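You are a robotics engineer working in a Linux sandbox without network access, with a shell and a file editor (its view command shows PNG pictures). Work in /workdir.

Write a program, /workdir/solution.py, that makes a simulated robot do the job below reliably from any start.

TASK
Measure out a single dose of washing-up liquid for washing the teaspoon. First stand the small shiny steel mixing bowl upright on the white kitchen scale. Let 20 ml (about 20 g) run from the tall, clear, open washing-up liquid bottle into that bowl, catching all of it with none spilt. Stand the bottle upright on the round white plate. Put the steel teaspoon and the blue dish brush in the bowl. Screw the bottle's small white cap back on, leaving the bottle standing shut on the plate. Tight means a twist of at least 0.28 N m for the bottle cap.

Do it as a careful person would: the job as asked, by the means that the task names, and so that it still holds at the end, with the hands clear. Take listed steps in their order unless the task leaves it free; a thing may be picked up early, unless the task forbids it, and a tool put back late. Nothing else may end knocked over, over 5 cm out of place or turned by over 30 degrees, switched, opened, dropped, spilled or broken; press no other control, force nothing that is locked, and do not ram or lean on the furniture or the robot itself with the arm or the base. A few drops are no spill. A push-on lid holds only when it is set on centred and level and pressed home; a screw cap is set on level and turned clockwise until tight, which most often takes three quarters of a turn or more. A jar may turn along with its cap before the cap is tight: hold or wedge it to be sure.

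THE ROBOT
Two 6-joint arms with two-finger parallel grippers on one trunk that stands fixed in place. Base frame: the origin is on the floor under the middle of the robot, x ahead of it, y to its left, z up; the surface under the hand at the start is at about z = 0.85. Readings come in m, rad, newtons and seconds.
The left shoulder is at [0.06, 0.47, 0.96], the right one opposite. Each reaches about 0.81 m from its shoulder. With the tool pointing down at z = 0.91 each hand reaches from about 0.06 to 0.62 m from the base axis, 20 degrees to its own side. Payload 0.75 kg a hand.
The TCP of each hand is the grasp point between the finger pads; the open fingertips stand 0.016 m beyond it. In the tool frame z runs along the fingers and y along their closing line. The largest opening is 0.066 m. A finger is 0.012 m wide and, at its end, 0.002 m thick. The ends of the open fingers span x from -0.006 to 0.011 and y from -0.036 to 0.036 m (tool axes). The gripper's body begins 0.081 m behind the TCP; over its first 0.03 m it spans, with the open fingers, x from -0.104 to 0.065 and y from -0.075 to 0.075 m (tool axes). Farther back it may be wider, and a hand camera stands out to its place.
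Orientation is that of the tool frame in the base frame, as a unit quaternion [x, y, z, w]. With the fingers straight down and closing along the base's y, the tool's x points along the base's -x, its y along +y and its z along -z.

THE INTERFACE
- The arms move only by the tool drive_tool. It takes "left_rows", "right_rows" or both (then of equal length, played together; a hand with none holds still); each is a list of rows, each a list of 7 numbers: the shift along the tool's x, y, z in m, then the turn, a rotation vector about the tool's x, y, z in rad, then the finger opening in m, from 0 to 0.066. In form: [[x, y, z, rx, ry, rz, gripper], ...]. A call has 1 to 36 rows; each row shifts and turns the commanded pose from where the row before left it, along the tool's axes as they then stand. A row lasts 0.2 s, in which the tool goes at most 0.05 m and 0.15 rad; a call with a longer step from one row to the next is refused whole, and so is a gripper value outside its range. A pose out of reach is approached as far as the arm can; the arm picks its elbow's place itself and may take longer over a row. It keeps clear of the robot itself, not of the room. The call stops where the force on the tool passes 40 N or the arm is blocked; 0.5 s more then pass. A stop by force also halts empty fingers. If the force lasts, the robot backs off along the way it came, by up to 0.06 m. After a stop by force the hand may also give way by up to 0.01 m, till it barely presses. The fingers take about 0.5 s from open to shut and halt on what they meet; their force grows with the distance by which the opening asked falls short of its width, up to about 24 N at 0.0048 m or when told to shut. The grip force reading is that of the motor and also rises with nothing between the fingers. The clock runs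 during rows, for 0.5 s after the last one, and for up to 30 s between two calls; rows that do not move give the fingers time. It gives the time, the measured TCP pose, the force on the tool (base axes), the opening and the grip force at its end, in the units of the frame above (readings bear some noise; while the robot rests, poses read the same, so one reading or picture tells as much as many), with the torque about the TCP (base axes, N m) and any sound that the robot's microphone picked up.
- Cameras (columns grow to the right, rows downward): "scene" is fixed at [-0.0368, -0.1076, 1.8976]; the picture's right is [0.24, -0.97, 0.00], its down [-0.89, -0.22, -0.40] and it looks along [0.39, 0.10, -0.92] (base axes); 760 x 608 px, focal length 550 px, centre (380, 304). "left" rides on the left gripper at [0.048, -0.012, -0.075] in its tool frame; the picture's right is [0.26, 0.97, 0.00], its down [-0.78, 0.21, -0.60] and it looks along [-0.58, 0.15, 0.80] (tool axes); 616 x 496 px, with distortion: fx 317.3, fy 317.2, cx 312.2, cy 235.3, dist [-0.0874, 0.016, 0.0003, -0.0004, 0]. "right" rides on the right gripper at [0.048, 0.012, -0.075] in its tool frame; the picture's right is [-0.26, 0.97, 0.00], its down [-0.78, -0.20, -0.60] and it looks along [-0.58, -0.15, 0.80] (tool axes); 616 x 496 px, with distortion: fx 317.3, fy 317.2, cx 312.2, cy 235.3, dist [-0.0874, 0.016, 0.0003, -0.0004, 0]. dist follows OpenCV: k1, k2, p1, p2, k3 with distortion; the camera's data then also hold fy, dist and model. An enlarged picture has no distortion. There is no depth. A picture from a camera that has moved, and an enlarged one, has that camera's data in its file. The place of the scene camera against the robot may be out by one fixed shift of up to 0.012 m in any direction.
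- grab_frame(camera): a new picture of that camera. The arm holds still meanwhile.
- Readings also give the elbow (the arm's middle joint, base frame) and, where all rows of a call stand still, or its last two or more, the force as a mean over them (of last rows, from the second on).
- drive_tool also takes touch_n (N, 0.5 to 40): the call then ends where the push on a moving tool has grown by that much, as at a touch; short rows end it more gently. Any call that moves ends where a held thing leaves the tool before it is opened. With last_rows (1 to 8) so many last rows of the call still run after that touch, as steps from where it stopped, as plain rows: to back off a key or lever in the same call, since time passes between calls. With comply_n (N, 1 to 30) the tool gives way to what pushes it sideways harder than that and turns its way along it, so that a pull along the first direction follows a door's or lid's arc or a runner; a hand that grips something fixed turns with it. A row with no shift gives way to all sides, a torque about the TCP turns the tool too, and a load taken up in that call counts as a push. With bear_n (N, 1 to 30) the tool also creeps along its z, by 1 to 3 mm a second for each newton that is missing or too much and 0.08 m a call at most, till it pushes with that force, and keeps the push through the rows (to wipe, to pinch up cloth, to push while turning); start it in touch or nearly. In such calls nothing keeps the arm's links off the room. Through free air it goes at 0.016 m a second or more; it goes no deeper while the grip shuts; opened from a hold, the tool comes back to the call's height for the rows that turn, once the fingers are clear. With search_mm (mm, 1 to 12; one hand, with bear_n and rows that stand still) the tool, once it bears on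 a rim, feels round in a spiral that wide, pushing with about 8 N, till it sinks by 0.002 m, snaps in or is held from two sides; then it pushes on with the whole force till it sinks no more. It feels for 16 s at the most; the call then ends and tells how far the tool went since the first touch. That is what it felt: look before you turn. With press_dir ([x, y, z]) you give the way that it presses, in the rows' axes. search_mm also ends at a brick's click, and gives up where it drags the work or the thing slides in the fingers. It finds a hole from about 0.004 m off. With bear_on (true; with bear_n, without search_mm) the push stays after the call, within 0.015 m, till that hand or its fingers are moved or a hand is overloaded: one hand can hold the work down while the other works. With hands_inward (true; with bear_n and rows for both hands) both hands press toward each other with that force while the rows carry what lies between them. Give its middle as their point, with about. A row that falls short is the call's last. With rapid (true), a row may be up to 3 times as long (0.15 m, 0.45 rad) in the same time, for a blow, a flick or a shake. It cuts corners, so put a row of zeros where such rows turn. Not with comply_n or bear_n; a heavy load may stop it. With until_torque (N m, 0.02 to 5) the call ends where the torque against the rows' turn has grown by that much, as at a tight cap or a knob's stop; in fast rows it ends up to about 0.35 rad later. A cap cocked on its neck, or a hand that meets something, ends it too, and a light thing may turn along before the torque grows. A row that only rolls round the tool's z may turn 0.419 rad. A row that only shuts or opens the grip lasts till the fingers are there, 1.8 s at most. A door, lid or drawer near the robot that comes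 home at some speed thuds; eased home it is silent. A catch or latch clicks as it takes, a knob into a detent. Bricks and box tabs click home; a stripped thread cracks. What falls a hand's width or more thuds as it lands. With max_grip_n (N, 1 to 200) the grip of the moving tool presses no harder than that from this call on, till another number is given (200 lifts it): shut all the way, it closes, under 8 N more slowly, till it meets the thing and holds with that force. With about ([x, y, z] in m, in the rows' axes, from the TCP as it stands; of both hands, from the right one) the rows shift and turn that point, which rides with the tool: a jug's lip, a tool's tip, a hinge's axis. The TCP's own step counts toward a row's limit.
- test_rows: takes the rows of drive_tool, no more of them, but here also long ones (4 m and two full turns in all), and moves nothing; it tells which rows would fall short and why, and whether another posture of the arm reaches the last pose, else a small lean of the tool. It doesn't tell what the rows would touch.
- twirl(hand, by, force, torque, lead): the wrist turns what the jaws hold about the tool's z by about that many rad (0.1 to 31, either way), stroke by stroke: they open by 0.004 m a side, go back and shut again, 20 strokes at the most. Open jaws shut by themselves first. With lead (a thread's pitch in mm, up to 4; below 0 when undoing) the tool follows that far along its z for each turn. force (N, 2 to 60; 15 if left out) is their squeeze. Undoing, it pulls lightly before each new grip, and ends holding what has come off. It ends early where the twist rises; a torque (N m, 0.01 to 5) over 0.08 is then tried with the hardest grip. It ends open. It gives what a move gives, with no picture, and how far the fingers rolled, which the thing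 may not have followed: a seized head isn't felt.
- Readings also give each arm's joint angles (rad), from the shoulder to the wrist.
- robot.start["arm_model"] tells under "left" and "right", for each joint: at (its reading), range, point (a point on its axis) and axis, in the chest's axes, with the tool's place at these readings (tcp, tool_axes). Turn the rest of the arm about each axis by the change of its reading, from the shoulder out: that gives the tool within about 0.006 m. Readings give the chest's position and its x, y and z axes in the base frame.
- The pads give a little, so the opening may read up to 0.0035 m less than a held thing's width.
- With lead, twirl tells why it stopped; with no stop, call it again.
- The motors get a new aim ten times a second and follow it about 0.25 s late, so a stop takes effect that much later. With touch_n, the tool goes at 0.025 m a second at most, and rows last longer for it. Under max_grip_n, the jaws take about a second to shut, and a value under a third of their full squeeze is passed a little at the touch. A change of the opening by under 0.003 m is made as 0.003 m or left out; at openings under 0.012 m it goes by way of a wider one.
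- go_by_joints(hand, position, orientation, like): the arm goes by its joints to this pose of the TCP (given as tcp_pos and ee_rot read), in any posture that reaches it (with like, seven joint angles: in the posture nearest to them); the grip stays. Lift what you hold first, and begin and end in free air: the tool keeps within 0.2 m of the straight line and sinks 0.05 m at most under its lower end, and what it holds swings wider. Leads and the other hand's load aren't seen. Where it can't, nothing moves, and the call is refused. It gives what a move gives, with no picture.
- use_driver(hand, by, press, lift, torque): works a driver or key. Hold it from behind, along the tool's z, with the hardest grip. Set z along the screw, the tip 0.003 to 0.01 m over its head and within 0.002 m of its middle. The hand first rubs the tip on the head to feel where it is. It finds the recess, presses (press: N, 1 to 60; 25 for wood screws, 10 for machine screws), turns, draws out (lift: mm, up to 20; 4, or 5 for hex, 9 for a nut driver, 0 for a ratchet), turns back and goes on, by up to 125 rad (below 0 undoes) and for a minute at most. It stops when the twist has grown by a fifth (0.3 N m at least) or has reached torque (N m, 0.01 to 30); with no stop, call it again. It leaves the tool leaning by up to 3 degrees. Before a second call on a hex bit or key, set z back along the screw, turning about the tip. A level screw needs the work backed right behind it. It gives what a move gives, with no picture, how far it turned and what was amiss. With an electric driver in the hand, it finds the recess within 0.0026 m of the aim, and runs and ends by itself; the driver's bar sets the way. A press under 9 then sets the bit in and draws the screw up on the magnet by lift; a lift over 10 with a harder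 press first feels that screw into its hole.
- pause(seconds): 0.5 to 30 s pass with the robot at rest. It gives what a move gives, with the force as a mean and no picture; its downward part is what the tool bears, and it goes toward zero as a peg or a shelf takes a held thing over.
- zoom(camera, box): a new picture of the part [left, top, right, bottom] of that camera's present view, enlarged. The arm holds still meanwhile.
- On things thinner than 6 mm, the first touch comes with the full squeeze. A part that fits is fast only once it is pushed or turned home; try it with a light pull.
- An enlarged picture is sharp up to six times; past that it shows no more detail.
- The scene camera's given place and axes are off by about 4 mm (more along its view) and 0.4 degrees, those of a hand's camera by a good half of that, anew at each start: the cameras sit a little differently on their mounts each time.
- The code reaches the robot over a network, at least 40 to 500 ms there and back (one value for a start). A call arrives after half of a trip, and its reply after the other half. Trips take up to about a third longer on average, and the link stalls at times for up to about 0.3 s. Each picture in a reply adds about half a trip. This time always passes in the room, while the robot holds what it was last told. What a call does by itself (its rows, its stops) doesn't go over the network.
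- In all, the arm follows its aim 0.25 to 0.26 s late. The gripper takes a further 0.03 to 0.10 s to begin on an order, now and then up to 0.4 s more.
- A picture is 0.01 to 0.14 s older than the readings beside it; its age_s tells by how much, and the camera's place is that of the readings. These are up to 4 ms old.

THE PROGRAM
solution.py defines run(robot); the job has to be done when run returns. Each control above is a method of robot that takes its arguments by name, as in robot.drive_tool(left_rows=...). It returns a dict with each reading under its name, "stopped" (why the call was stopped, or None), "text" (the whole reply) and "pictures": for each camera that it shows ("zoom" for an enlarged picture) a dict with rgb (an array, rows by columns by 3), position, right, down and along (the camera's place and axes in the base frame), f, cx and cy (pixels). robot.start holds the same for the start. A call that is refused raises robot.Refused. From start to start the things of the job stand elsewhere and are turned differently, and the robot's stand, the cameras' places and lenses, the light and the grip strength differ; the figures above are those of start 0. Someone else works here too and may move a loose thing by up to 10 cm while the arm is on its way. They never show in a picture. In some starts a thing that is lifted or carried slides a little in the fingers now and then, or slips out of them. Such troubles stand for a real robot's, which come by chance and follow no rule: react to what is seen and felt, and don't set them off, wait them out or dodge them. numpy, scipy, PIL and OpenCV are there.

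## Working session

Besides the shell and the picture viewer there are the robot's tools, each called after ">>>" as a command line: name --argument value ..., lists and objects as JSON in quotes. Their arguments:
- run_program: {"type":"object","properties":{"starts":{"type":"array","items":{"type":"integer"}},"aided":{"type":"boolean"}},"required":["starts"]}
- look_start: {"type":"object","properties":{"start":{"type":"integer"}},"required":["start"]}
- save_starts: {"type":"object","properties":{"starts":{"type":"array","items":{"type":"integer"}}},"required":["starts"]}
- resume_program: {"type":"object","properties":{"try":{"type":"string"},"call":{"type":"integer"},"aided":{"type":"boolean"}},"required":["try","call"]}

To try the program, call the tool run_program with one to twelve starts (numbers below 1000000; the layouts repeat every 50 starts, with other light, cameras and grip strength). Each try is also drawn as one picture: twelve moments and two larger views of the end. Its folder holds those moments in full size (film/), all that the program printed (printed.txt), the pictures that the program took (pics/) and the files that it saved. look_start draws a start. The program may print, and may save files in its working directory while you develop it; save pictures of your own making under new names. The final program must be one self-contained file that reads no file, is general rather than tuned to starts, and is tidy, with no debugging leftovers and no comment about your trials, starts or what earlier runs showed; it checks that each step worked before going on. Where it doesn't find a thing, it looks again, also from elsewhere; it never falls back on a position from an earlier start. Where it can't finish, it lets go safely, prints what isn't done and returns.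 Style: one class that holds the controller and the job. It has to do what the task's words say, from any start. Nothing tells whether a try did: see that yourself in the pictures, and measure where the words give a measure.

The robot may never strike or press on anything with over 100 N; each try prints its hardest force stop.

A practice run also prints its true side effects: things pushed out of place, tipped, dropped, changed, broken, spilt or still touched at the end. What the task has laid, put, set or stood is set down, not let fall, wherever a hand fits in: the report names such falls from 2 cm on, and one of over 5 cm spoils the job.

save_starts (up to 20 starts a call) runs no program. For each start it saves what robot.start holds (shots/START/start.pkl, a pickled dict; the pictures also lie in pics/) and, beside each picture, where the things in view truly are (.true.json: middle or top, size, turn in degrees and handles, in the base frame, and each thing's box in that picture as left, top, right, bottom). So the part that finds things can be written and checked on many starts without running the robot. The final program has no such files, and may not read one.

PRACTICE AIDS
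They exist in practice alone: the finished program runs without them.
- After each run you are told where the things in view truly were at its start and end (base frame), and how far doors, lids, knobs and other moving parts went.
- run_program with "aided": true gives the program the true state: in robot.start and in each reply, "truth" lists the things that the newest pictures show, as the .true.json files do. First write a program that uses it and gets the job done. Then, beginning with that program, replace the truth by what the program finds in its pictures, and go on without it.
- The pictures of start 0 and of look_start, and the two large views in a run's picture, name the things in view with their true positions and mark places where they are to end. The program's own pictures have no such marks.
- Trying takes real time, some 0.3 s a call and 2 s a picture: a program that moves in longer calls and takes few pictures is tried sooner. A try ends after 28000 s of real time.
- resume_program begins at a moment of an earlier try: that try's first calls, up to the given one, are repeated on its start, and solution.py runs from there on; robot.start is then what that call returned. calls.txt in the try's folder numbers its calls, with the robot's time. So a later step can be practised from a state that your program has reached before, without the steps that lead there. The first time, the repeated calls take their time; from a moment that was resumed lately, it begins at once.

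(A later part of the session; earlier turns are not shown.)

```bash
cd /workdir; cat src/a_head.py src/b_motion.py
```

```text
"""Dose 20 g of washing-up liquid into the bowl on the scale, add spoon and brush, and cap the bottle on the plate."""
import itertools

import cv2
import numpy as np
from scipy.optimize import least_squares
from scipy.sparse.csgraph import dijkstra
from scipy.spatial.transform import Rotation

UP = np.array([0.0, 0.0, 1.0])
DEG = np.pi / 180
HANDS = ("left", "right")

# The arms: shoulders, link lengths, joint directions and joint ranges.
SHOULDER = {"left": np.array([0.06, 0.47, 0.96]), "right": np.array([0.06, -0.47, 0.96])}
SIDE = {"left": 1, "right": -1}
SIGN = {"left": np.array([-1.0, 1, 1, -1, 1, -1]), "right": np.ones(6)}
UPPER_ARM, UPPER_BEND, FOREARM, HAND = np.hypot(0.3, 0.06), np.arctan2(0.06, 0.3), 0.3, 0.2
LOWEST = np.array([-3.054, -1.815, 0.035, -3.054, -1.832, -3.054])
HIGHEST = np.array([3.054, 1.221, 3.106, 3.054, 2.199, 3.054])
OPEN = 0.066
HOUSING = [[0, -0.055, -0.092, 0.024], [0, 0.055, -0.092, 0.024], [0, 0, -0.11, 0.04], [0, 0, -0.16, 0.04],
           [0.045, 0, -0.095, 0.03], [-0.07, 0, -0.105, 0.036]]

# Heights and sizes of the things, in m.
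COUNTER, HEADROOM = 0.85, 1.55
PAN_HEIGHT, DISPLAY = 0.018, np.array([-0.104, 0.0, 0.018])
PLATE_RADIUS, PLATE_HEIGHT, PLATE_FLOOR = 0.0995, 0.02, 0.006
BOWL_RADIUS, BOWL_HEIGHT = 0.103, 0.10
BOWL_INSIDE = np.array([[0.0, 0.044, 0.066, 0.082, 0.092, 0.098, 0.105], [0.002, 0.003, 0.016, 0.036, 0.06, 0.1, 0.1]])
BOTTLE_HEIGHT = 0.293
CAP_RADIUS, CAP_HEIGHT, CAP_DEPTH = 0.0165, 0.044, 0.017
DOSE, TIGHT = 20, 0.28

# Balls (x, y, z, radius) that fill each thing, in its own frame: on what it stands, x along its length.
BALLS = {
    "scale": [[x, y, -0.042, 0.06] for x in (-0.07, 0.034) for y in (-0.028, 0.028)],
    "plate": [[0, 0, -0.08, 0.1]],
    "bowl": [[across * np.cos(a), across * np.sin(a), z, radius] for across, z, radius, count in
             ((0.1, 0.096, 0.004, 36), (0.088, 0.05, 0.008, 18), (0.062, 0.016, 0.008, 12))
             for a in np.arange(count) * 2 * np.pi / count],
    "bottle": [[x, 0, z, 0.023] for x in (-0.02, 0.02) for z in np.arange(0.023, 0.23, 0.033)]
              + [[0, 0, 0.245, 0.025], [0, 0, 0.278, 0.015]],
    "cap": [[0, 0, 0.017, 0.017], [0, 0, 0.033, 0.011]],
    "spoon": [[-0.067, 0, 0.004, 0.004], [-0.035, 0, 0.008, 0.004], [0, 0, 0.011, 0.003], [0.047, -0.006, 0.008, 0.008],
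              [0.047, 0.006, 0.008, 0.008], [0.066, 0, 0.008, 0.004]],
    "brush": [[x, 0, 0.021 + 0.11 * x, 0.01] for x in np.arange(-0.115, 0.08, 0.0125)]
              + [[0.1 + x, y, z, 0.008] for x, y in ((0.017, 0), (0, 0.017), (0, -0.017), (-0.017, 0)) for z in (0.008, 0.031)],
}

# For each thing: the height of its middle and how far around it a picture has to reach; after what turn it looks the same.
FRAMES = {"scale": (0.018, 0.17), "plate": (0.02, 0.135), "bowl": (0.1, 0.14), "bottle": (0.16, 0.14), "cap": (0.02, 0.05),
          "spoon": (0.008, 0.1), "brush": (0.02, 0.16)}
PERIODS = {"scale": 2 * np.pi, "plate": 1e-9, "bowl": 1e-9, "bottle": np.pi, "cap": 1e-9, "spoon": 2 * np.pi, "brush": 2 * np.pi}

# The back and the right end of the counter are taken up: posts (x, y, radius, height), seen from the scale.
TAKEN = ([(0.265, y, 0.1, 0.095) for y in np.arange(-0.6, 0.7, 0.1)] + [(0.45, y, 0.13, 0.35) for y in np.arange(-0.9, 0.8, 0.15)]
         + [(0.06, -0.7, 0.07, 0.1), (0.06, -0.82, 0.07, 0.1), (0.26, -0.75, 0.12, 0.28), (0.3, 0.52, 0.15, 0.18)])
FRONT_EDGE, FREE_DEPTH = -0.268, 0.06

# The digits 0 to 9 of the scale's display: how much ink lies in each of 8 by 5 cells.
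DIGITS = np.array([list(map(int, digit)) for digit in (
    "1797167276940589404994049850586828517961", "1692087920329200292002920019201394388877",
    "2798277287310670039302950295007833498877", "1798277286210660178101585110498727828972",
    "0059001990055911819154191967984449300191", "5889476210752208999443068000498627738971",
    "0698258264841109799397068850495827717971", "7789944367001930057001930049100670007600",
    "2798277176850663878158376940498606838982", "1797177286940588506949879011485628528971")]) / 9

# The map of the counter: one cell a millimetre, rows toward the robot, columns to its right.
MAP_CORNER, MAP_SHAPE, CELL = np.array([0.80, 0.70]), (560, 1400), 0.001

# How far the cameras and the joints' zeros may be out: scene camera (turn, shift), then for
# each hand its six joints and its camera's mount (turn, shift).
SPREAD = np.r_[[0.007] * 3, [0.008] * 3,
               np.tile([0.007, 0.007, 0.008, 0.035, 0.035, 0.035] + [0.003] * 3 + [0.002] * 3, 2)]

# The outlines of the open fingertips in the left hand's picture (the right one's is its mirror
# image) when the camera sits as given, and their middles in the tool frame.
TIP_OUTLINES = np.array([[[122.1, 147.1], [211.3, 139.0], [209.0, 170.1], [167.6, 248.7]],
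                         [[420.0, 301.9], [403.5, 215.8], [416.4, 190.4], [484.1, 228.1]]])
TIP_MIDDLES = np.array([[0.005, -0.036, 0.003], [0.005, 0.036, 0.003]])


class Job:
    """The controller of the two arms and the job that they do."""

    def __init__(self, robot):
        self.robot = robot
        self.reading = dict(robot.start)
        self.cameras = {name: self.view(name, picture) for name, picture in robot.start["pictures"].items()}
        self.errors = np.zeros(len(SPREAD))
        self.sightings = []
        self.tips = {}
        self.marks = None
        self.command = {hand: self.read_joints(hand) for hand in HANDS}
        self.in_step = {hand: True for hand in HANDS}
        self.trim = {hand: np.zeros((2, 6)) for hand in HANDS}
        self.grip = {hand: OPEN for hand in HANDS}
        self.load = {hand: np.zeros((0, 4)) for hand in HANDS}
        self.obstacles = {"shoulders": [(x, y, 0.08, z + 0.03) for x, y, z in SHOULDER.values()]}
        self.found = {}
        self.held = {}
        self.empty_weight = None
        self.plate_home = None
        self.cap_on = self.cap_tight = False

    # ------------------------------------------------------------------ geometry

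    @staticmethod
    def turn(vector):
        return Rotation.from_rotvec(vector).as_matrix()

    @staticmethod
    def turn_vector(matrix):
        return Rotation.from_matrix(matrix).as_rotvec()

    @staticmethod
    def about_y(angle):
        c, s = np.cos(angle), np.sin(angle)
        return np.array([[c, 0, s], [0, 1, 0], [-s, 0, c]])

    @staticmethod
    def about_z(angle):
        c, s = np.cos(angle), np.sin(angle)
        return np.array([[c, -s, 0], [s, c, 0], [0, 0, 1]])

    @staticmethod
    def heading(angle):
        return np.array([np.cos(angle), np.sin(angle), 0.0])

    @staticmethod
    def bearing(vector):
        return np.arctan2(vector[1], vector[0])

    @staticmethod
    def wrap(angle, period=2 * np.pi):
        return (angle + period / 2) % period - period / 2

    @staticmethod
    def at_height(point, z):
        return np.array([point[0], point[1], z])

    @staticmethod
    def apart(a, b):
        return float(np.hypot(a[0] - b[0], a[1] - b[1]))

    def tool(self, azimuth, pitch, roll=0.0):
        """Tool axes with the fingers along the azimuth, pitched down; without roll the camera is underneath."""
        return self.about_z(azimuth) @ self.about_y(np.pi / 2 + pitch) @ self.about_z(roll)

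    # ------------------------------------------------------------------ the arm's model

    def links(self, hand, q):
        """Elbow, wrist, TCP and tool axes at the joint angles q."""
        q = q * SIGN[hand]
        swing = self.about_z(q[0])
        elbow = SHOULDER[hand] + UPPER_ARM * swing @ self.about_y(q[1] + UPPER_BEND)[:, 2]
        axes = swing @ self.about_y(q[1] + q[2])
        wrist = elbow + FOREARM * axes[:, 2]
        axes = axes @ self.about_z(q[3]) @ self.about_y(q[4]) @ self.about_z(q[5])
        return elbow, wrist, wrist + HAND * axes[:, 2], axes

    def forward(self, hand, q):
        return self.links(hand, q)[2:]

    def postures(self, hand, point, axes, margin=0.03):
        """The joint angles, at most two sets, that bring the tool to a pose."""
        wrist = point - HAND * axes[:, 2] - SHOULDER[hand]
        far = np.linalg.norm(wrist)
        if not 0.1 < far < UPPER_ARM + FOREARM - 0.0005:
            return []
        swing, slant = self.bearing(wrist), np.arccos(wrist[2] / far)
        upper = slant - np.arccos((UPPER_ARM ** 2 + far ** 2 - FOREARM ** 2) / (2 * UPPER_ARM * far)) - UPPER_BEND
        fore = slant + np.arccos((FOREARM ** 2 + far ** 2 - UPPER_ARM ** 2) / (2 * FOREARM * far))
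        rest = (self.about_z(swing) @ self.about_y(fore)).T @ axes
        first, bend = np.arctan2(rest[1, 2], rest[0, 2]), np.arccos(np.clip(rest[2, 2], -1, 1))
        last = np.arctan2(rest[2, 1], -rest[2, 0])
        wrists = ((first, bend, last), (self.wrap(first + np.pi), -bend, self.wrap(last + np.pi)))
        both = [np.array([swing, upper, fore - upper, *angles]) * SIGN[hand] for angles in wrists]
        return [q for q in both if self.slack(hand, q) > margin]

    def slack(self, hand, q):
        """How far the nearest joint is from the end of its range."""
        read = q - self.zeros(hand)
        return min((read - LOWEST).min(), (HIGHEST - read).min())

    def zeros(self, hand, errors=None):
        """What has to be added to the joint readings to give the true angles."""
        first = 6 + 12 * HANDS.index(hand)
        return (self.errors if errors is None else errors)[first:first + 6]

    def read_joints(self, hand):
        return np.array(self.reading[hand + "_joint angles"], float)[[0, 1, 3, 4, 5, 6]]

    def joints(self, hand):
        return self.read_joints(hand) + self.zeros(hand)

    def pose(self, hand):
        """Where the tool truly is."""
        point, axes = self.forward(hand, self.joints(hand))
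        return point + self.reading[hand + "_tcp_pos"] - self.forward(hand, self.read_joints(hand))[0], axes

    def gap(self, hand):
        return self.reading[hand + "_finger_gap"]

    def play(self, hand, q):
        """How far each joint stays off its command when it was last moved upward (row 0) or downward (row 1)."""
        elbow, wrist, point, _ = self.links(hand, q)
        outward = self.heading(q[0] * SIGN[hand][0])
        torque = outward @ (8.1 * elbow + 9.2 * wrist + 3.1 * point - 20.4 * SHOULDER[hand])
        usual = [[-2, 1.6 * torque - 6.5, -3, -3.6, -5, -4], [3, 4.2 * torque + 15, 14, 3.9, 5, 4]]
        return np.array(usual) / 1000 + self.trim[hand]

    # ------------------------------------------------------------------ paths

    def trace(self, hand, poses, q=None, step=0.02, turn=0.1):
        """Joint angles, one set a row, along straight lines through the poses; None if the arm can't follow."""
        q = self.joints(hand) if q is None else q
        start, path = self.forward(hand, q), []
        for point, axes in poses:
            twist = self.turn_vector(start[1].T @ axes)
            count = int(max(np.linalg.norm(point - start[0]) / step, np.linalg.norm(twist) / turn)) + 1
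            for share in np.arange(1, count + 1) / count:
                choices = self.postures(hand, start[0] + share * (point - start[0]), start[1] @ self.turn(share * twist), 0.01)
                if not choices:
                    return None
                nearest = min(choices, key=lambda choice: np.abs(choice - q).max())
                if np.abs(nearest - q).max() > 0.9:
                    return None
                path += self.sweep(q, nearest, 0.2)
                q = nearest
            start = point, axes
        return path

    @staticmethod
    def sweep(start, end, step=0.1):
        """Joint angles, one set a row, along a straight line in joint space."""
        count = int(np.abs((end - start) / step).max()) + 1
        return [start + (end - start) * (k + 1) / count for k in range(count)]

    def gripper(self, hand):
        """Balls (x, y, z, radius) in the tool frame that fill what is held, the fingertips and the rest of the hand."""
        half = max(self.grip[hand], 0.01) / 2
        fingers = [[0.002, side * (half + out), z, radius] for out, z, radius in
                   ((0.002, 0.01, 0.007), (0.008, -0.02, 0.012), (0.016, -0.05, 0.018)) for side in (-1, 1)]
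        return np.vstack([self.load[hand], fingers, HOUSING])

    def body(self, hand, q):
        """Balls that fill the gripper and the forearm at the joint angles q."""
        elbow, wrist, point, axes = self.links(hand, q)
        balls = self.gripper(hand)
        balls[:, :3] = point + balls[:, :3] @ axes.T
        return np.vstack([balls, np.c_[np.linspace(wrist, elbow, 6), np.full(6, 0.04)]])

    def clearances(self, hand, path, touch=()):
        """At each posture of a path, the room between the arm and the counter, the things and the other arm.

        The fingertips and what they hold may touch the things named."""
        balls = np.array([self.body(hand, q) for q in path])
        x, y, z, radius = np.moveaxis(balls, -1, 0)
        rooms = {"counter": z - COUNTER, "ceiling": HEADROOM - z}
        for name, posts in self.obstacles.items():
            a, b, across, top = np.transpose(posts)[:, :, None, None]
            rooms[name] = np.sqrt((np.sqrt((x - a) ** 2 + (y - b) ** 2) - across).clip(0) ** 2 + (z - top).clip(0) ** 2).min(0)
        other = HANDS[1 - HANDS.index(hand)]
        for k, ball in enumerate(self.body(other, self.joints(other))):
            rooms[k] = np.linalg.norm(balls[..., :3] - ball[:3], axis=2) - ball[3] - 0.02
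        for name in set(touch) & set(rooms):
            rooms[name][:, :2 + len(self.load[hand])] = np.inf
        return (np.min(list(rooms.values()), axis=0) - radius).min(1)

    def clearance(self, hand, path, touch=()):
        return self.clearances(hand, path, touch).min()

    def choose(self, hand, options, touch=(), suits=None, from_here=False):
        """The best of the options (cost, poses) that the arm can follow: the posture to begin in, and the poses."""
        here, best = self.joints(hand), (np.inf, None, None)
        for cost, poses in sorted(options, key=lambda option: option[0]):
            if cost >= best[0]:
                break
            for q in [here] if from_here else self.postures(hand, *poses[0]):
                path = self.trace(hand, poses, q, 0.03, 0.2) if suits is None or suits(q) else None
                if path is None:
                    continue
                room = self.clearance(hand, path, touch)
                slack, elbow = min(self.slack(hand, step) for step in path), min(step[2] for step in path)
                total = (cost + 60 * max(0.018 - room, 0) + 4 * max(0.15 - slack, 0) + 2 * max(0.65 - elbow, 0)
                         + 0.03 * np.abs(q - here).max())
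                if room > 0.002 and elbow > 0.4 and total < best[0]:
                    best = total, q, poses
        if best[1] is None:
            raise RuntimeError(f"the {hand} arm has no way to do it")
        return best[1:]

    def route(self, hand, goal):
        """The shortest free path to a posture through a net of withdrawn and raised postures."""
        start = self.joints(hand)
        nodes, chance = [start, goal], np.random.default_rng(0)
        for q in (start, goal):
            point, axes = self.forward(hand, q)
            inward = -self.heading(self.bearing(point - SHOULDER[hand]))
            for shift in (0.05 * UP, 0.1 * UP + 0.05 * inward, -0.05 * axes[:, 2], 0.03 * UP - 0.1 * axes[:, 2],
                          0.06 * UP + 0.14 * inward):
                nodes += (self.trace(hand, [(point + shift, axes)], q, 0.05) or [])[-1:]
        for share in chance.uniform(0, 1, 90):
            bend = chance.uniform([-0.7, -0.8, -0.9, -0.3, -0.5, 0], [0.7, 0.15, 0.3, 0.3, 0.5, 0])
            nodes.append(start + share * (goal - start) + chance.uniform(0.2, 1) * bend * ([1, 1, 1, 0, 0, 0] if len(self.load[hand]) else 1))
        room = np.array([min(self.clearance(hand, [q]), 0.035) * (self.slack(hand, q) > 0) for q in nodes])
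        room[2:][room[2:] < min(0.03, *room[:2])] = -np.inf
        pace = np.array([0.06, 0.06, 0.07, 0.13, 0.12, 0.14]) * (0.7 if len(self.load[hand]) else 1)
        nodes = np.array(nodes)
        cost = 3 + np.linalg.norm((nodes[:, None] - nodes) / pace, axis=2)
        cost[np.isinf(room)] = cost[:, np.isinf(room)] = 0
        free = {}
        for _ in range(600):
            before = dijkstra(cost, indices=0, return_predecessors=True)[1]
            if before[1] < 0:
                break
            way = [1]
            while way[0]:
                way.insert(0, before[way[0]])
            for a, b in zip(way, way[1:]):
                if (a, b) not in free:
                    path = self.sweep(nodes[a], nodes[b], pace)
                    ends = np.minimum(room[a] + 0.003 * np.arange(len(path)), room[b] + 0.003 * np.arange(len(path))[::-1])
                    if (self.clearances(hand, path) < np.minimum(ends - 0.004, 0.03)).any():
                        cost[a, b] = cost[b, a] = 0
                        break
                    free[a, b] = path
            else:
                return [q for edge in zip(way, way[1:]) for q in free[edge]]
        raise RuntimeError(f"the {hand} arm has no free way")

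    # ------------------------------------------------------------------ moving

    def ask(self, control, **arguments):
        reply = getattr(self.robot, control)(**arguments)
        self.reading.update(reply)
        return reply

    def rows(self, hand, start, end):
        """The rows that take the commanded pose from one set of joint angles to another."""
        (point, axes), (to_point, to_axes) = self.forward(hand, start), self.forward(hand, end)
        shift, twist = axes.T @ (to_point - point), self.turn_vector(axes.T @ to_axes)
        if np.linalg.norm(shift) < 0.049 and np.linalg.norm(twist) < 0.148:
            return [[*map(float, shift), *map(float, twist), float(self.grip[hand])]]
        return self.rows(hand, start, (start + end) / 2) + self.rows(hand, (start + end) / 2, end)

    def drive(self, hand, path, free=True, caution=1.0):
        """Follow a path of true joint angles, commanding past each joint's play. In free air, learn that play."""
        if not self.in_step[hand]:
            self.fall_in_step(hand)
        last = self.read_joints(hand)
        begin, behind, rows = last, last - self.command[hand], []
        moved = np.zeros(6)
        for q in path:
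            aim = q - self.zeros(hand)
            change, play = aim - last, self.play(hand, q)
            behind = behind + (np.where(change > 0, *play) - behind) * caution * (1 - np.exp(-np.abs(change) / 0.002))
            moved = np.where(change * moved >= 0, moved + change, change)
            command = np.clip(aim - behind, LOWEST + 0.002, HIGHEST - 0.002)
            rows += self.rows(hand, self.command[hand], command)
            self.command[hand], last = command, aim
        for first in range(0, len(rows), 36):
            stopped = self.ask("drive_tool", **{hand + "_rows": rows[first:first + 36]})["stopped"]
            if stopped:
                self.in_step[hand] = False
                return stopped
        if free:
            now = self.read_joints(hand)
            miss = now - self.command[hand] - np.where(moved > 0, *self.play(hand, path[-1]))
            for joint in np.nonzero((np.abs(moved) > 0.003) & (np.abs(now - begin) > 0.002))[0]:
                self.trim[hand][int(moved[joint] < 0), joint] += 0.6 * np.clip(miss[joint], -0.02, 0.02)
        return None

    def fall_in_step(self, hand):
        """After a stop the commanded pose is unknown: command one outright that leaves the arm where it is."""
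        read = self.read_joints(hand)
        command = np.clip(read - self.play(hand, read).mean(0), LOWEST + 0.01, HIGHEST - 0.01)
        point, axes = self.forward(hand, command)
        self.ask("go_by_joints", hand=hand, position=point.tolist(), like=np.insert(command, 2, 0).tolist(),
                 orientation=Rotation.from_matrix(axes).as_quat().tolist())
        self.command[hand], self.in_step[hand] = command, True

    def settle(self, hand, point, axes, within=0.0015):
        """Take out what is left of the tool's error, sparing the sticky shoulder where the other joints can do it."""
        def error(pose):
            return np.r_[point - pose[0], 0.12 * self.turn_vector(axes @ pose[1].T)]

        for _ in range(8):
            off = error(self.pose(hand))
            if np.linalg.norm(off[:3]) < within and np.linalg.norm(off[3:]) < 1.3 * within:
                return
            q = self.joints(hand)
            here = error(self.forward(hand, q))
            slopes = np.array([here - error(self.forward(hand, q + 1e-4 * joint)) for joint in np.eye(6)]).T / 1e-4
            effort = np.array([0.02, 0.03, 0.03, 0.02, 0.02, 0.02])
            change = np.linalg.solve(slopes.T @ slopes + np.diag(effort ** 2), slopes.T @ off)
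            if abs(change[1]) < 0.005:
                effort[1] = 10
                change = np.linalg.solve(slopes.T @ slopes + np.diag(effort ** 2), slopes.T @ off)
            if self.drive(hand, [q + change], caution=0.85):
                return

    def move(self, hand, *poses, step=0.02, within=None, free=True):
        """Take the tool along straight lines through the poses."""
        path = self.trace(hand, poses, step=step)
        if path is None:
            raise RuntimeError(f"the {hand} arm can't follow its line")
        self.follow(hand, path, free)
        if within:
            self.settle(hand, *poses[-1], within)

    def lower(self, hand, point, axes, above, below, step=0.004):
        """Let the tool down in steps, from above a point to below it, until something bears it."""
        self.move(hand, (point + above * UP, axes), step=0.012, within=0.002)
        for height in np.arange(above - step, -below - 1e-6, -step):
            self.move(hand, (point + height * UP, axes), free=False)
            if self.pose(hand)[0][2] - point[2] - height > step + 0.0005:
                return

    def travel(self, hand, goal, within=None):
        """Take the arm to a posture through free air."""
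        self.follow(hand, self.route(hand, goal))
        if np.abs(self.joints(hand) - goal)[3:].max() > 0.3:
            self.in_step[hand] = False
            self.follow(hand, self.route(hand, goal))
        if within:
            self.settle(hand, *self.forward(hand, goal), within)

    def follow(self, hand, path, free=True):
        stopped = self.drive(hand, path, free)
        if stopped:
            raise RuntimeError(f"the {hand} arm was stopped: {stopped}")

    def fingers(self, hand, opening, **options):
        self.grip[hand] = float(np.clip(opening, 0, OPEN))
        self.ask("drive_tool", **{hand + "_rows": [[0, 0, 0, 0, 0, 0, self.grip[hand]]] * 2}, **options)

    def park(self, hand):
        """Hold the hand beside its shoulder, out of the scene camera's way."""
        point = np.array([0.2, 0.63 * SIDE[hand], 1.16])
        self.travel(hand, self.postures(hand, point, self.tool(0.85 * SIDE[hand], 90 * DEG))[0])
```

```bash
cd /workdir; cat src/c_camera.py src/d_finding.py src/e_handling.py
```

```text
    # ------------------------------------------------------------------ cameras

    def view(self, camera, picture):
        """A picture with its camera's data and the arm's posture."""
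        return dict(picture, camera=camera, q=None if camera == "scene" else self.read_joints(camera),
                    position=np.array(picture["position"], float),
                    axes=np.array([picture[name] for name in ("right", "down", "along")], float).T)

    def corrected(self, view, errors=None):
        """The view with its camera where it truly is."""
        errors = self.errors if errors is None else errors
        if view["camera"] == "scene":
            return dict(view, position=view["position"] + errors[3:6], axes=self.turn(errors[:3]) @ view["axes"])
        hand = view["camera"]
        mount = errors[12 + 12 * HANDS.index(hand):][:6]
        point, axes = self.forward(hand, view["q"])
        true_point, true_axes = self.forward(hand, view["q"] + self.zeros(hand, errors))
        return dict(view, position=true_point + true_axes @ (axes.T @ (view["position"] - point) + mount[3:]),
                    axes=true_axes @ self.turn(mount[:3]) @ axes.T @ view["axes"])

    @staticmethod
    def project(view, points):
        """The pixels at which points show."""
        local = (np.asarray(points) - view["position"]) @ view["axes"]
        x, y = (local[..., k] / np.maximum(local[..., 2], 1e-3) for k in (0, 1))
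        if view.get("dist") is not None:
            k1, k2, p1, p2, k3 = view["dist"]
            r = np.minimum(x * x + y * y, 4)
            scale = 1 + r * (k1 + r * (k2 + r * k3))
            x, y = x * scale + 2 * p1 * x * y + p2 * (r + 2 * x * x), y * scale + p1 * (r + 2 * y * y) + 2 * p2 * x * y
        return np.stack([view["cx"] + view["f"] * x, view["cy"] + view.get("fy", view["f"]) * y], -1)

    @staticmethod
    def inside(view, pixels, border=1):
        height, width = view["rgb"].shape[:2]
        return ((pixels > border) & (pixels < [width - 1 - border, height - 1 - border])).all(-1)

    def sample(self, view, points, image=None):
        """The picture's colours at a grid of points, and which of them are in view."""
        pixels = self.project(view, points).astype(np.float32)
        image = view["rgb"] if image is None else image
        return cv2.remap(image, pixels, None, cv2.INTER_LINEAR, borderMode=cv2.BORDER_REPLICATE), self.inside(view, pixels)

    def grab(self, camera):
        if camera != "scene":
            self.ask("pause", seconds=0.5)
        return self.view(camera, self.ask("grab_frame", camera=camera)["pictures"][camera])

    def enlarge(self, view, point, reach):
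        """A new, enlarged picture by the view's camera of all within reach of a point."""
        placed = self.corrected(view)
        size = np.array(view["rgb"].shape[1::-1], float)
        half = reach * view["f"] / max((point - placed["position"]) @ placed["axes"][:, 2], 0.02)
        half = size * np.clip(half / size[1], 1 / 14, 0.49)
        middle = np.clip(self.project(placed, point), half + 1, size - half - 1)
        reply = self.ask("zoom", camera=view["camera"], box=[*(middle - half).tolist(), *(middle + half).tolist()])
        return self.view(view["camera"], reply["pictures"]["zoom"])

    # ------------------------------------------------------------------ calibration by the water marks on the counter

    @staticmethod
    def map_points(rows, columns):
        return np.stack([MAP_CORNER[0] - CELL * rows, MAP_CORNER[1] - CELL * columns, COUNTER + 0.0 * rows], -1)

    def on_counter(self, points, errors=None):
        """Where points of the map, which is drawn with the scene camera as given, truly lie."""
        errors = self.errors if errors is None else errors
        eye = self.cameras["scene"]["position"] + errors[3:6]
        rays = (points - self.cameras["scene"]["position"]) @ self.turn(errors[:3]).T
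        return eye + rays * (COUNTER - eye[2]) / rays[..., 2:]

    def faint_marks(self, view, points):
        """The faint bright marks that the view shows at a grid of points, and where it shows bare counter."""
        image, seen = self.sample(view, points)
        height = view["position"][2] - COUNTER
        seen &= ((points - view["position"]) ** 2).sum(-1) < 0.0035 * height * view["f"]
        grey = image.mean(-1, dtype=np.float32)
        level = np.log(grey + 8)
        marks = cv2.GaussianBlur(level, (0, 0), 1.2) - cv2.GaussianBlur(level, (0, 0), 4)
        other = ~seen | (marks < -0.06) | (marks > 0.16) | (grey < 35)
        bare = cv2.dilate(other.astype(np.uint8), cv2.getStructuringElement(cv2.MORPH_ELLIPSE, (19, 19))) == 0
        return marks * bare, bare

    def draw_map(self):
        """Map the marks on the counter from enlarged pictures of the scene camera."""
        points = self.map_points(*np.indices(MAP_SHAPE))
        self.marks, known = np.zeros(MAP_SHAPE, np.float32), np.zeros(MAP_SHAPE, bool)
        whole = self.grab("scene")
        tiles = [self.enlarge(whole, np.array([0.5, y, COUNTER]), 0.235) for y in (-0.48, 0.48, -0.16, 0.16)]
        for view in tiles + [whole]:
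            marks, bare = self.faint_marks(view, points)
            self.marks[bare & ~known] = marks[bare & ~known]
            known |= bare

    def match_marks(self, view, reach, most):
        """For the clearest marks in a view: their cells, and how well they fit the map at each shift within reach."""
        half = 11
        marks, bare = self.faint_marks(view, self.on_counter(self.map_points(*np.indices(MAP_SHAPE))))
        strength = cv2.GaussianBlur(np.maximum(marks, 0) ** 2, (0, 0), 4)
        peaks = (strength == cv2.dilate(strength, np.ones((17, 17)))) & (strength > 0.006 ** 2)
        cells = np.argwhere(peaks & (cv2.blur(bare.astype(np.float32), (2 * half + 1,) * 2) > 0.8))
        cells = cells[np.argsort(-strength[tuple(cells.T)])[:most]]
        padded, patches, span = np.pad(self.marks, reach + half), np.pad(marks, half), 2 * (reach + half) + 1
        grain = np.random.default_rng(0).normal(0, 0.002, (span, span)).astype(np.float32)
        fits = [cv2.matchTemplate(padded[i:i + span, j:j + span] + grain, patches[i:i + 2 * half + 1, j:j + 2 * half + 1],
                                  cv2.TM_CCOEFF_NORMED) for i, j in cells]
        return cells, np.array(fits)

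    def nudged(self, view, change):
        return dict(view, position=view["position"] + change[3:], axes=self.turn(change[:3]) @ view["axes"])

    def rough_fit(self, view, spread, reach):
        """The turn and shift of a hand's camera that lays most of the marks in its view on marks of the map."""
        cells, fits = self.match_marks(view, reach, 45)
        if len(cells) < 5:
            return None
        widened = np.array([cv2.dilate(fit, np.ones((7, 7))) for fit in fits])
        peaks = np.argwhere((fits == widened) & (fits > 0.55))
        peaks = peaks[np.argsort(-fits[tuple(peaks.T)])[:4 * len(cells)]]
        if len(peaks) < 4:
            return None
        rays = self.map_points(*cells.T) - view["position"]
        motions = [np.cross(axis, rays) for axis in np.eye(3)] + [axis + 0 * rays for axis in np.eye(3)]
        slopes = np.stack([(m - rays * m[:, 2:] / rays[:, 2:])[:, :2] for m in motions], -1) * spread / CELL
        triples = peaks[np.random.default_rng(0).integers(len(peaks), size=(30000, 3))]
        a, b = slopes[triples[..., 0]].reshape(-1, 6, 6) / 1.5, (reach - triples[..., 1:]).reshape(-1, 6, 1) / 1.5
        guesses = np.linalg.solve(a.transpose(0, 2, 1) @ a + np.eye(6), a.transpose(0, 2, 1) @ b)[..., 0]
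        shifts = np.rint(reach - np.einsum("nij,kj->kni", slopes, guesses)).astype(int)
        within = ((shifts >= 0) & (shifts <= 2 * reach)).all(-1)
        shifts = shifts.clip(0, 2 * reach)
        agreement = (widened[np.arange(len(cells)), shifts[..., 0], shifts[..., 1]] - 0.45).clip(0) * within
        return guesses[np.argmax(agreement.sum(1) - 0.02 * (guesses ** 2).sum(1))] * spread

    def register(self, view):
        """Pixels of a hand's picture and the points of the map that they show, or None."""
        placed = self.corrected(view)
        known = sum(sighting[0]["camera"] == view["camera"] for sighting in self.sightings) >= 3
        spread = np.repeat([0.015, 0.004] if known else [0.05, 0.012], 3)
        change = self.rough_fit(placed, spread, 25 if known else 70)
        if change is None:
            return None
        for reach in (9, 4):
            pixels, cells = [], []
            for cell, fit in zip(*self.match_marks(self.nudged(placed, change), reach, 70)):
                i, j = np.unravel_index(fit.argmax(), fit.shape)
                if fit[i, j] > 0.6 and 0 < min(i, j) and max(i, j) < 2 * reach:
                    fine = [0.5 * (a - c) / (a - 2 * b + c) for a, b, c in (fit[i - 1:i + 2, j], fit[i, j - 1:j + 2])]
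                    pixels.append(self.project(self.nudged(placed, change), self.on_counter(self.map_points(*cell))))
                    cells.append(cell + np.add([i, j], fine) - reach)
            if len(cells) < 7:
                return None
            pixels, points = np.array(pixels), self.map_points(*np.transpose(cells))

            def misses(change):
                return self.project(self.nudged(placed, change), self.on_counter(points)) - pixels

            change = least_squares(lambda c: np.r_[2 * misses(c).ravel(), 0.3 * c / spread], change, loss="cauchy",
                                   x_scale=spread).x
        good = np.linalg.norm(misses(change), axis=1) < 1.2
        return (pixels[good], points[good]) if good.sum() >= max(7, 0.7 * len(good)) else None

    def note_fingertips(self, view):
        """Add up how well the open fingertips' outlines fit a hand's picture at each shift."""
        hand, level = view["camera"], np.log(view["rgb"].mean(-1, dtype=np.float32) + 30)
        shifts = np.mgrid[-22:22.1:0.5, -22:22.1:0.5].reshape(2, -1).T
        mirror, fits = np.array([SIDE[hand], 1]), []
        for outline in TIP_OUTLINES:
            sides = np.diff(outline, axis=0)
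            points = (outline[:-1] + np.linspace(0.08, 0.92, 14)[:, None, None] * sides).reshape(-1, 2)
            outward = np.tile(0.8 * sides[:, ::-1] * [1, -1] / np.linalg.norm(sides, axis=1)[:, None], (14, 1))
            centre = np.array([view["cx"], 0])
            out, within = (cv2.remap(level, ((points + step - centre) * mirror + centre + shifts[:, None]).astype(np.float32),
                                     None, cv2.INTER_LINEAR) for step in (outward, -outward))
            fits.append(np.minimum(out - within, 0.8).mean(1))
        total = fits + self.tips.get(hand, {"total": np.zeros(1)})["total"]
        self.tips[hand] = {"total": total, "shifts": shifts[total.argmax(1)], "view": dict(view, rgb=None)}

    def tip_misses(self, hand, errors):
        """How far the fingertips show from where they would with these errors, in pixels."""
        view, middles = self.tips[hand]["view"], TIP_MIDDLES * [1, SIDE[hand], 1]
        point, axes = self.forward(hand, view["q"])
        true_point, true_axes = self.forward(hand, view["q"] + self.zeros(hand, errors))
        shown = self.project(view, point + middles @ axes.T) + self.tips[hand]["shifts"]
        return (self.project(self.corrected(view, errors), true_point + middles @ true_axes.T) - shown).ravel()

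    def mark_misses(self, sighting, errors):
        view, pixels, points = sighting
        return (self.project(self.corrected(view, errors), self.on_counter(points, errors)) - pixels).ravel()

    def learn_from(self, view):
        """Refine the cameras' places and the joints' zeros with a hand's picture. Tells whether it was of use."""
        match = self.register(view)
        if match is None:
            return False
        sightings = self.sightings + [(dict(view, rgb=None), *match)]

        def misses(errors):
            pixels = [self.mark_misses(sighting, errors) for sighting in sightings]
            pixels += [self.tip_misses(hand, errors) for hand in self.tips]
            return np.r_[1.5 * np.concatenate(pixels), errors / SPREAD]

        errors = least_squares(misses, self.errors, x_scale=SPREAD, loss="soft_l1", f_scale=2, max_nfev=12).x
        if np.abs(self.mark_misses(sightings[-1], errors)).mean() > 0.9 or np.abs(errors / SPREAD).max() > 4.5:
            return False
        self.sightings, self.errors = sightings, errors
        return True

    def foreseen(self, hand, q):
        """The view, without its picture, that a hand's camera has at the true joint angles q."""
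        view = self.cameras[hand]
        (point, axes), (to_point, to_axes) = self.forward(hand, view["q"]), self.forward(hand, q - self.zeros(hand))
        return dict(view, q=q - self.zeros(hand), axes=to_axes @ axes.T @ view["axes"],
                    position=to_point + to_axes @ axes.T @ (view["position"] - point))

    def telling(self, sighting):
        """What a sighting tells about the errors, as an information matrix in units of their spread."""
        here = self.mark_misses(sighting, self.errors)
        slopes = np.array([self.mark_misses(sighting, self.errors + 0.01 * step) - here for step in np.diag(SPREAD)]) / 0.01
        return slopes @ slopes.T / (0.1 + 0.01 * len(here))

    def stations(self, hand):
        """Postures in free air from which a hand's camera has many marks in view, with what each would tell."""
        strength = cv2.GaussianBlur(np.maximum(self.marks, 0) ** 2, (0, 0), 4)
        peaks = (strength == cv2.dilate(strength, np.ones((17, 17)))) & (strength > 0.009 ** 2)
        rough = cv2.dilate((np.abs(self.marks) > 0.008).astype(np.float32), np.ones((3, 3)))
        marks = self.map_points(*np.nonzero(peaks & (cv2.blur(rough, (45, 45)) < 0.4)))
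        chance, found = np.random.default_rng(0), []
        for x, y, z, azimuth, pitch, roll in chance.uniform([0.28, 0.15, 1.06, -1.8, 0.7, -2.2], [0.56, 0.55, 1.24, 0.4, 1.7, 2.2], (500, 6)):
            axes = self.tool(azimuth * SIDE[hand], pitch, roll)
            for q in self.postures(hand, np.array([x, y * SIDE[hand], z]), axes, 0.15):
                view = self.foreseen(hand, q)
                pixels, rays = self.project(view, marks), marks - view["position"]
                far = np.linalg.norm(rays, axis=1)
                between_fingers = np.abs(pixels[:, 0] - view["cx"]) < 30 + 0.25 * pixels[:, 1]
                seen = self.inside(view, pixels, 15) & (between_fingers | (pixels[:, 1] < 135))
                seen &= (far < 0.52) & (rays[:, 0] > -0.2 * far)
                if q[4] > 0.3 and abs(q[3]) < 1.4 and seen.sum() >= 10 and self.clearance(hand, [q]) > 0.04:
                    found.append((seen.sum(), q, (view, pixels[seen], marks[seen])))
        found.sort(key=lambda station: -station[0])
        return [(q, self.telling(sighting)) for _, q, sighting in found[:60]]

    def calibrate(self, hand):
        """Look at the counter from the most telling postures until four pictures have fitted the map."""
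        self.note_fingertips(self.grab(hand))
        stations, used = self.stations(hand), 0
        for _ in range(min(10, len(stations))):
            known = sum(map(self.telling, self.sightings), np.eye(len(SPREAD)))
            gains = [np.linalg.slogdet(known + tells)[1] - 0.7 * np.abs(q - self.joints(hand)).max() for q, tells in stations]
            self.travel(hand, stations.pop(int(np.argmax(gains)))[0])
            view = self.grab(hand)
            self.note_fingertips(view)
            used += self.learn_from(view)
            if used == 4:
                break
        if used < 2:
            raise RuntimeError(f"the {hand} camera's place can't be found")


    # ------------------------------------------------------------------ finding the things

    def floor(self, name, point):
        """The height on which a thing stands at a point."""
        for thing, under, reach, height in (("bowl", "scale", 0.08, PAN_HEIGHT), ("bottle", "plate", 0.06, PLATE_FLOOR)):
            if name == thing and under in self.found and self.apart(point, self.found[under]) < reach:
                return COUNTER + height
        return COUNTER

    def spot(self, place, offset):
        """A point given in the frame of a thing at a place (x, y, z, turn)."""
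        return place[:3] + np.asarray(offset) @ self.about_z(place[3]).T

    def note(self, name, place):
        balls = np.array(BALLS[name])
        x, y, z = self.spot(place, balls[:, :3]).T
        self.found[name], self.obstacles[name] = place, np.c_[x, y, balls[:, 3], z + balls[:, 3]]
        if name == "bottle" and self.cap_on:
            self.note("cap", place + [0, 0, BOTTLE_HEIGHT - CAP_DEPTH, 0])
        return place

    def find(self, name):
        """Look for a thing with the scene camera."""
        whole = self.grab("scene")
        rough = self.search(name, whole)
        middle, reach = FRAMES[name]
        place = self.locate(name, self.enlarge(whole, rough[:3] + middle * UP, reach), rough)
        if place is None:
            raise RuntimeError(f"the {name} isn't to be seen")
        return self.note(name, place)

    def find_again(self, name, camera):
        """Make sure with a camera that a thing is where it was, and look for it anew if it isn't."""
        view = self.grab(camera)
        if camera == "scene":
            view = self.enlarge(view, self.found[name][:3] + FRAMES[name][0] * UP, FRAMES[name][1])
        place = self.locate(name, view, self.found[name])
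        return self.find(name) if place is None else self.note(name, place)

    def read_display(self, view):
        """The number on the scale's display in an enlarged picture, or None."""
        rows, columns = np.mgrid[-130:130, -220:220] * 0.0002
        points = self.spot(self.found["scale"], DISPLAY + np.stack([-rows, -columns, 0 * rows], -1))
        grey = self.sample(self.corrected(view), points)[0].mean(-1)
        _, labels, boxes, _ = cv2.connectedComponentsWithStats((grey < 0.42 * np.median(grey)).astype(np.uint8))
        number = ""
        for label in np.argsort(boxes[:, 0]):
            x, y, width, height, _ = boxes[label]
            if 50 < height < 85 and 30 < width < 65 and abs(y + height / 2 - 130) < 60:
                ink = cv2.resize(np.float32(labels[y:y + height, x:x + width] == label), (5, 8), interpolation=cv2.INTER_AREA)
                misfits = np.sqrt(((DIGITS - ink.ravel()) ** 2).mean(1))
                number += str(misfits.argmin()) if misfits.min() < 0.2 else "?"
        return int(number[:-1]) if number[:-1].isdigit() else None

    def weigh(self, view):
        """What the scale shows once it has come to rest, read with the camera of a view."""
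        last = None
        for _ in range(12):
            weight = self.read_display(self.enlarge(view, self.spot(self.found["scale"], DISPLAY), 0.04))
            if weight is not None and weight == last:
                return weight
            last = weight
            self.ask("pause", seconds=0.6)
        raise RuntimeError("the scale can't be read")

    # ------------------------------------------------------------------ taking and putting

    def tip_depth(self, axes, opening):
        """How far the lowest corner of the fingertips lies under the TCP."""
        corners = np.array([[x, side * (opening / 2 + 0.002), 0.016] for x in (-0.006, 0.011) for side in (-1, 1)])
        return -(corners @ axes[2]).min()

    def reach_for(self, hand, name, grips, opening, suits=None):
        """Bring the open hand before a thing and make sure of its place from there. Gives the grip's poses."""
        self.grip[hand] = opening
        for _ in range(4):
            planned = self.found[name]
            q, poses = self.choose(hand, grips(planned), (name, "counter"), suits)
            self.travel(hand, q)
            seen = self.find_again(name, hand)
            turned = self.wrap(seen[3] - planned[3], PERIODS[name])
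            if self.apart(seen, planned) < 0.008 and abs(turned) < 0.12:
                turn = self.about_z(turned)
                return [(seen[:3] + turn @ (point - planned[:3]), turn @ axes) for point, axes in poses]
        raise RuntimeError(f"the {name} doesn't stay where it is seen")

    def check_grip(self, hand, name, least, most):
        if not least < self.gap(hand) < most:
            raise RuntimeError(f"the {name} isn't held")

    def lift(self, hand, name, height, least, most):
        """Shut the fingers on a thing and raise it."""
        point, axes = self.pose(hand)
        self.fingers(hand, 0)
        self.check_grip(hand, name, least, most)
        place, balls = self.found[name], np.array(BALLS[name])
        self.held[hand] = name, axes.T @ (place[:3] - point), axes.T @ self.about_z(place[3])
        self.load[hand] = np.c_[(self.spot(place, balls[:, :3]) - point) @ axes, balls[:, 3]]
        del self.obstacles[name]
        self.move(hand, (point + height * UP, axes), step=0.012, free=False)
        self.check_grip(hand, name, least, most)

    def holding_at(self, hand, point, yaw):
        """The tool's pose that has the held thing standing at a point, turned by yaw."""
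        _, offset, turn = self.held[hand]
        axes = self.about_z(yaw) @ turn.T
        return point - axes @ offset, axes

    def let_go(self, hand, opening):
        """Open the fingers, and note where that leaves the held thing."""
        name, offset, turn = self.held.pop(hand)
        point, axes = self.pose(hand)
        self.load[hand] = np.zeros((0, 4))
        self.fingers(hand, opening)
        point = point + axes @ offset
        self.note(name, np.r_[point[:2], self.floor(name, point), self.bearing(axes @ turn[:, 0])])

    def withdraw(self, hand, *shifts):
        """Take the open hand away by the first of the shifts that is free."""
        point, axes = self.pose(hand)
        options = [(0.2 * k, [(point + shift, axes)]) for k, shift in enumerate(shifts)]
        self.move(hand, *self.choose(hand, options, [*self.found, "counter"], from_here=True)[1], step=0.012, free=False)
```

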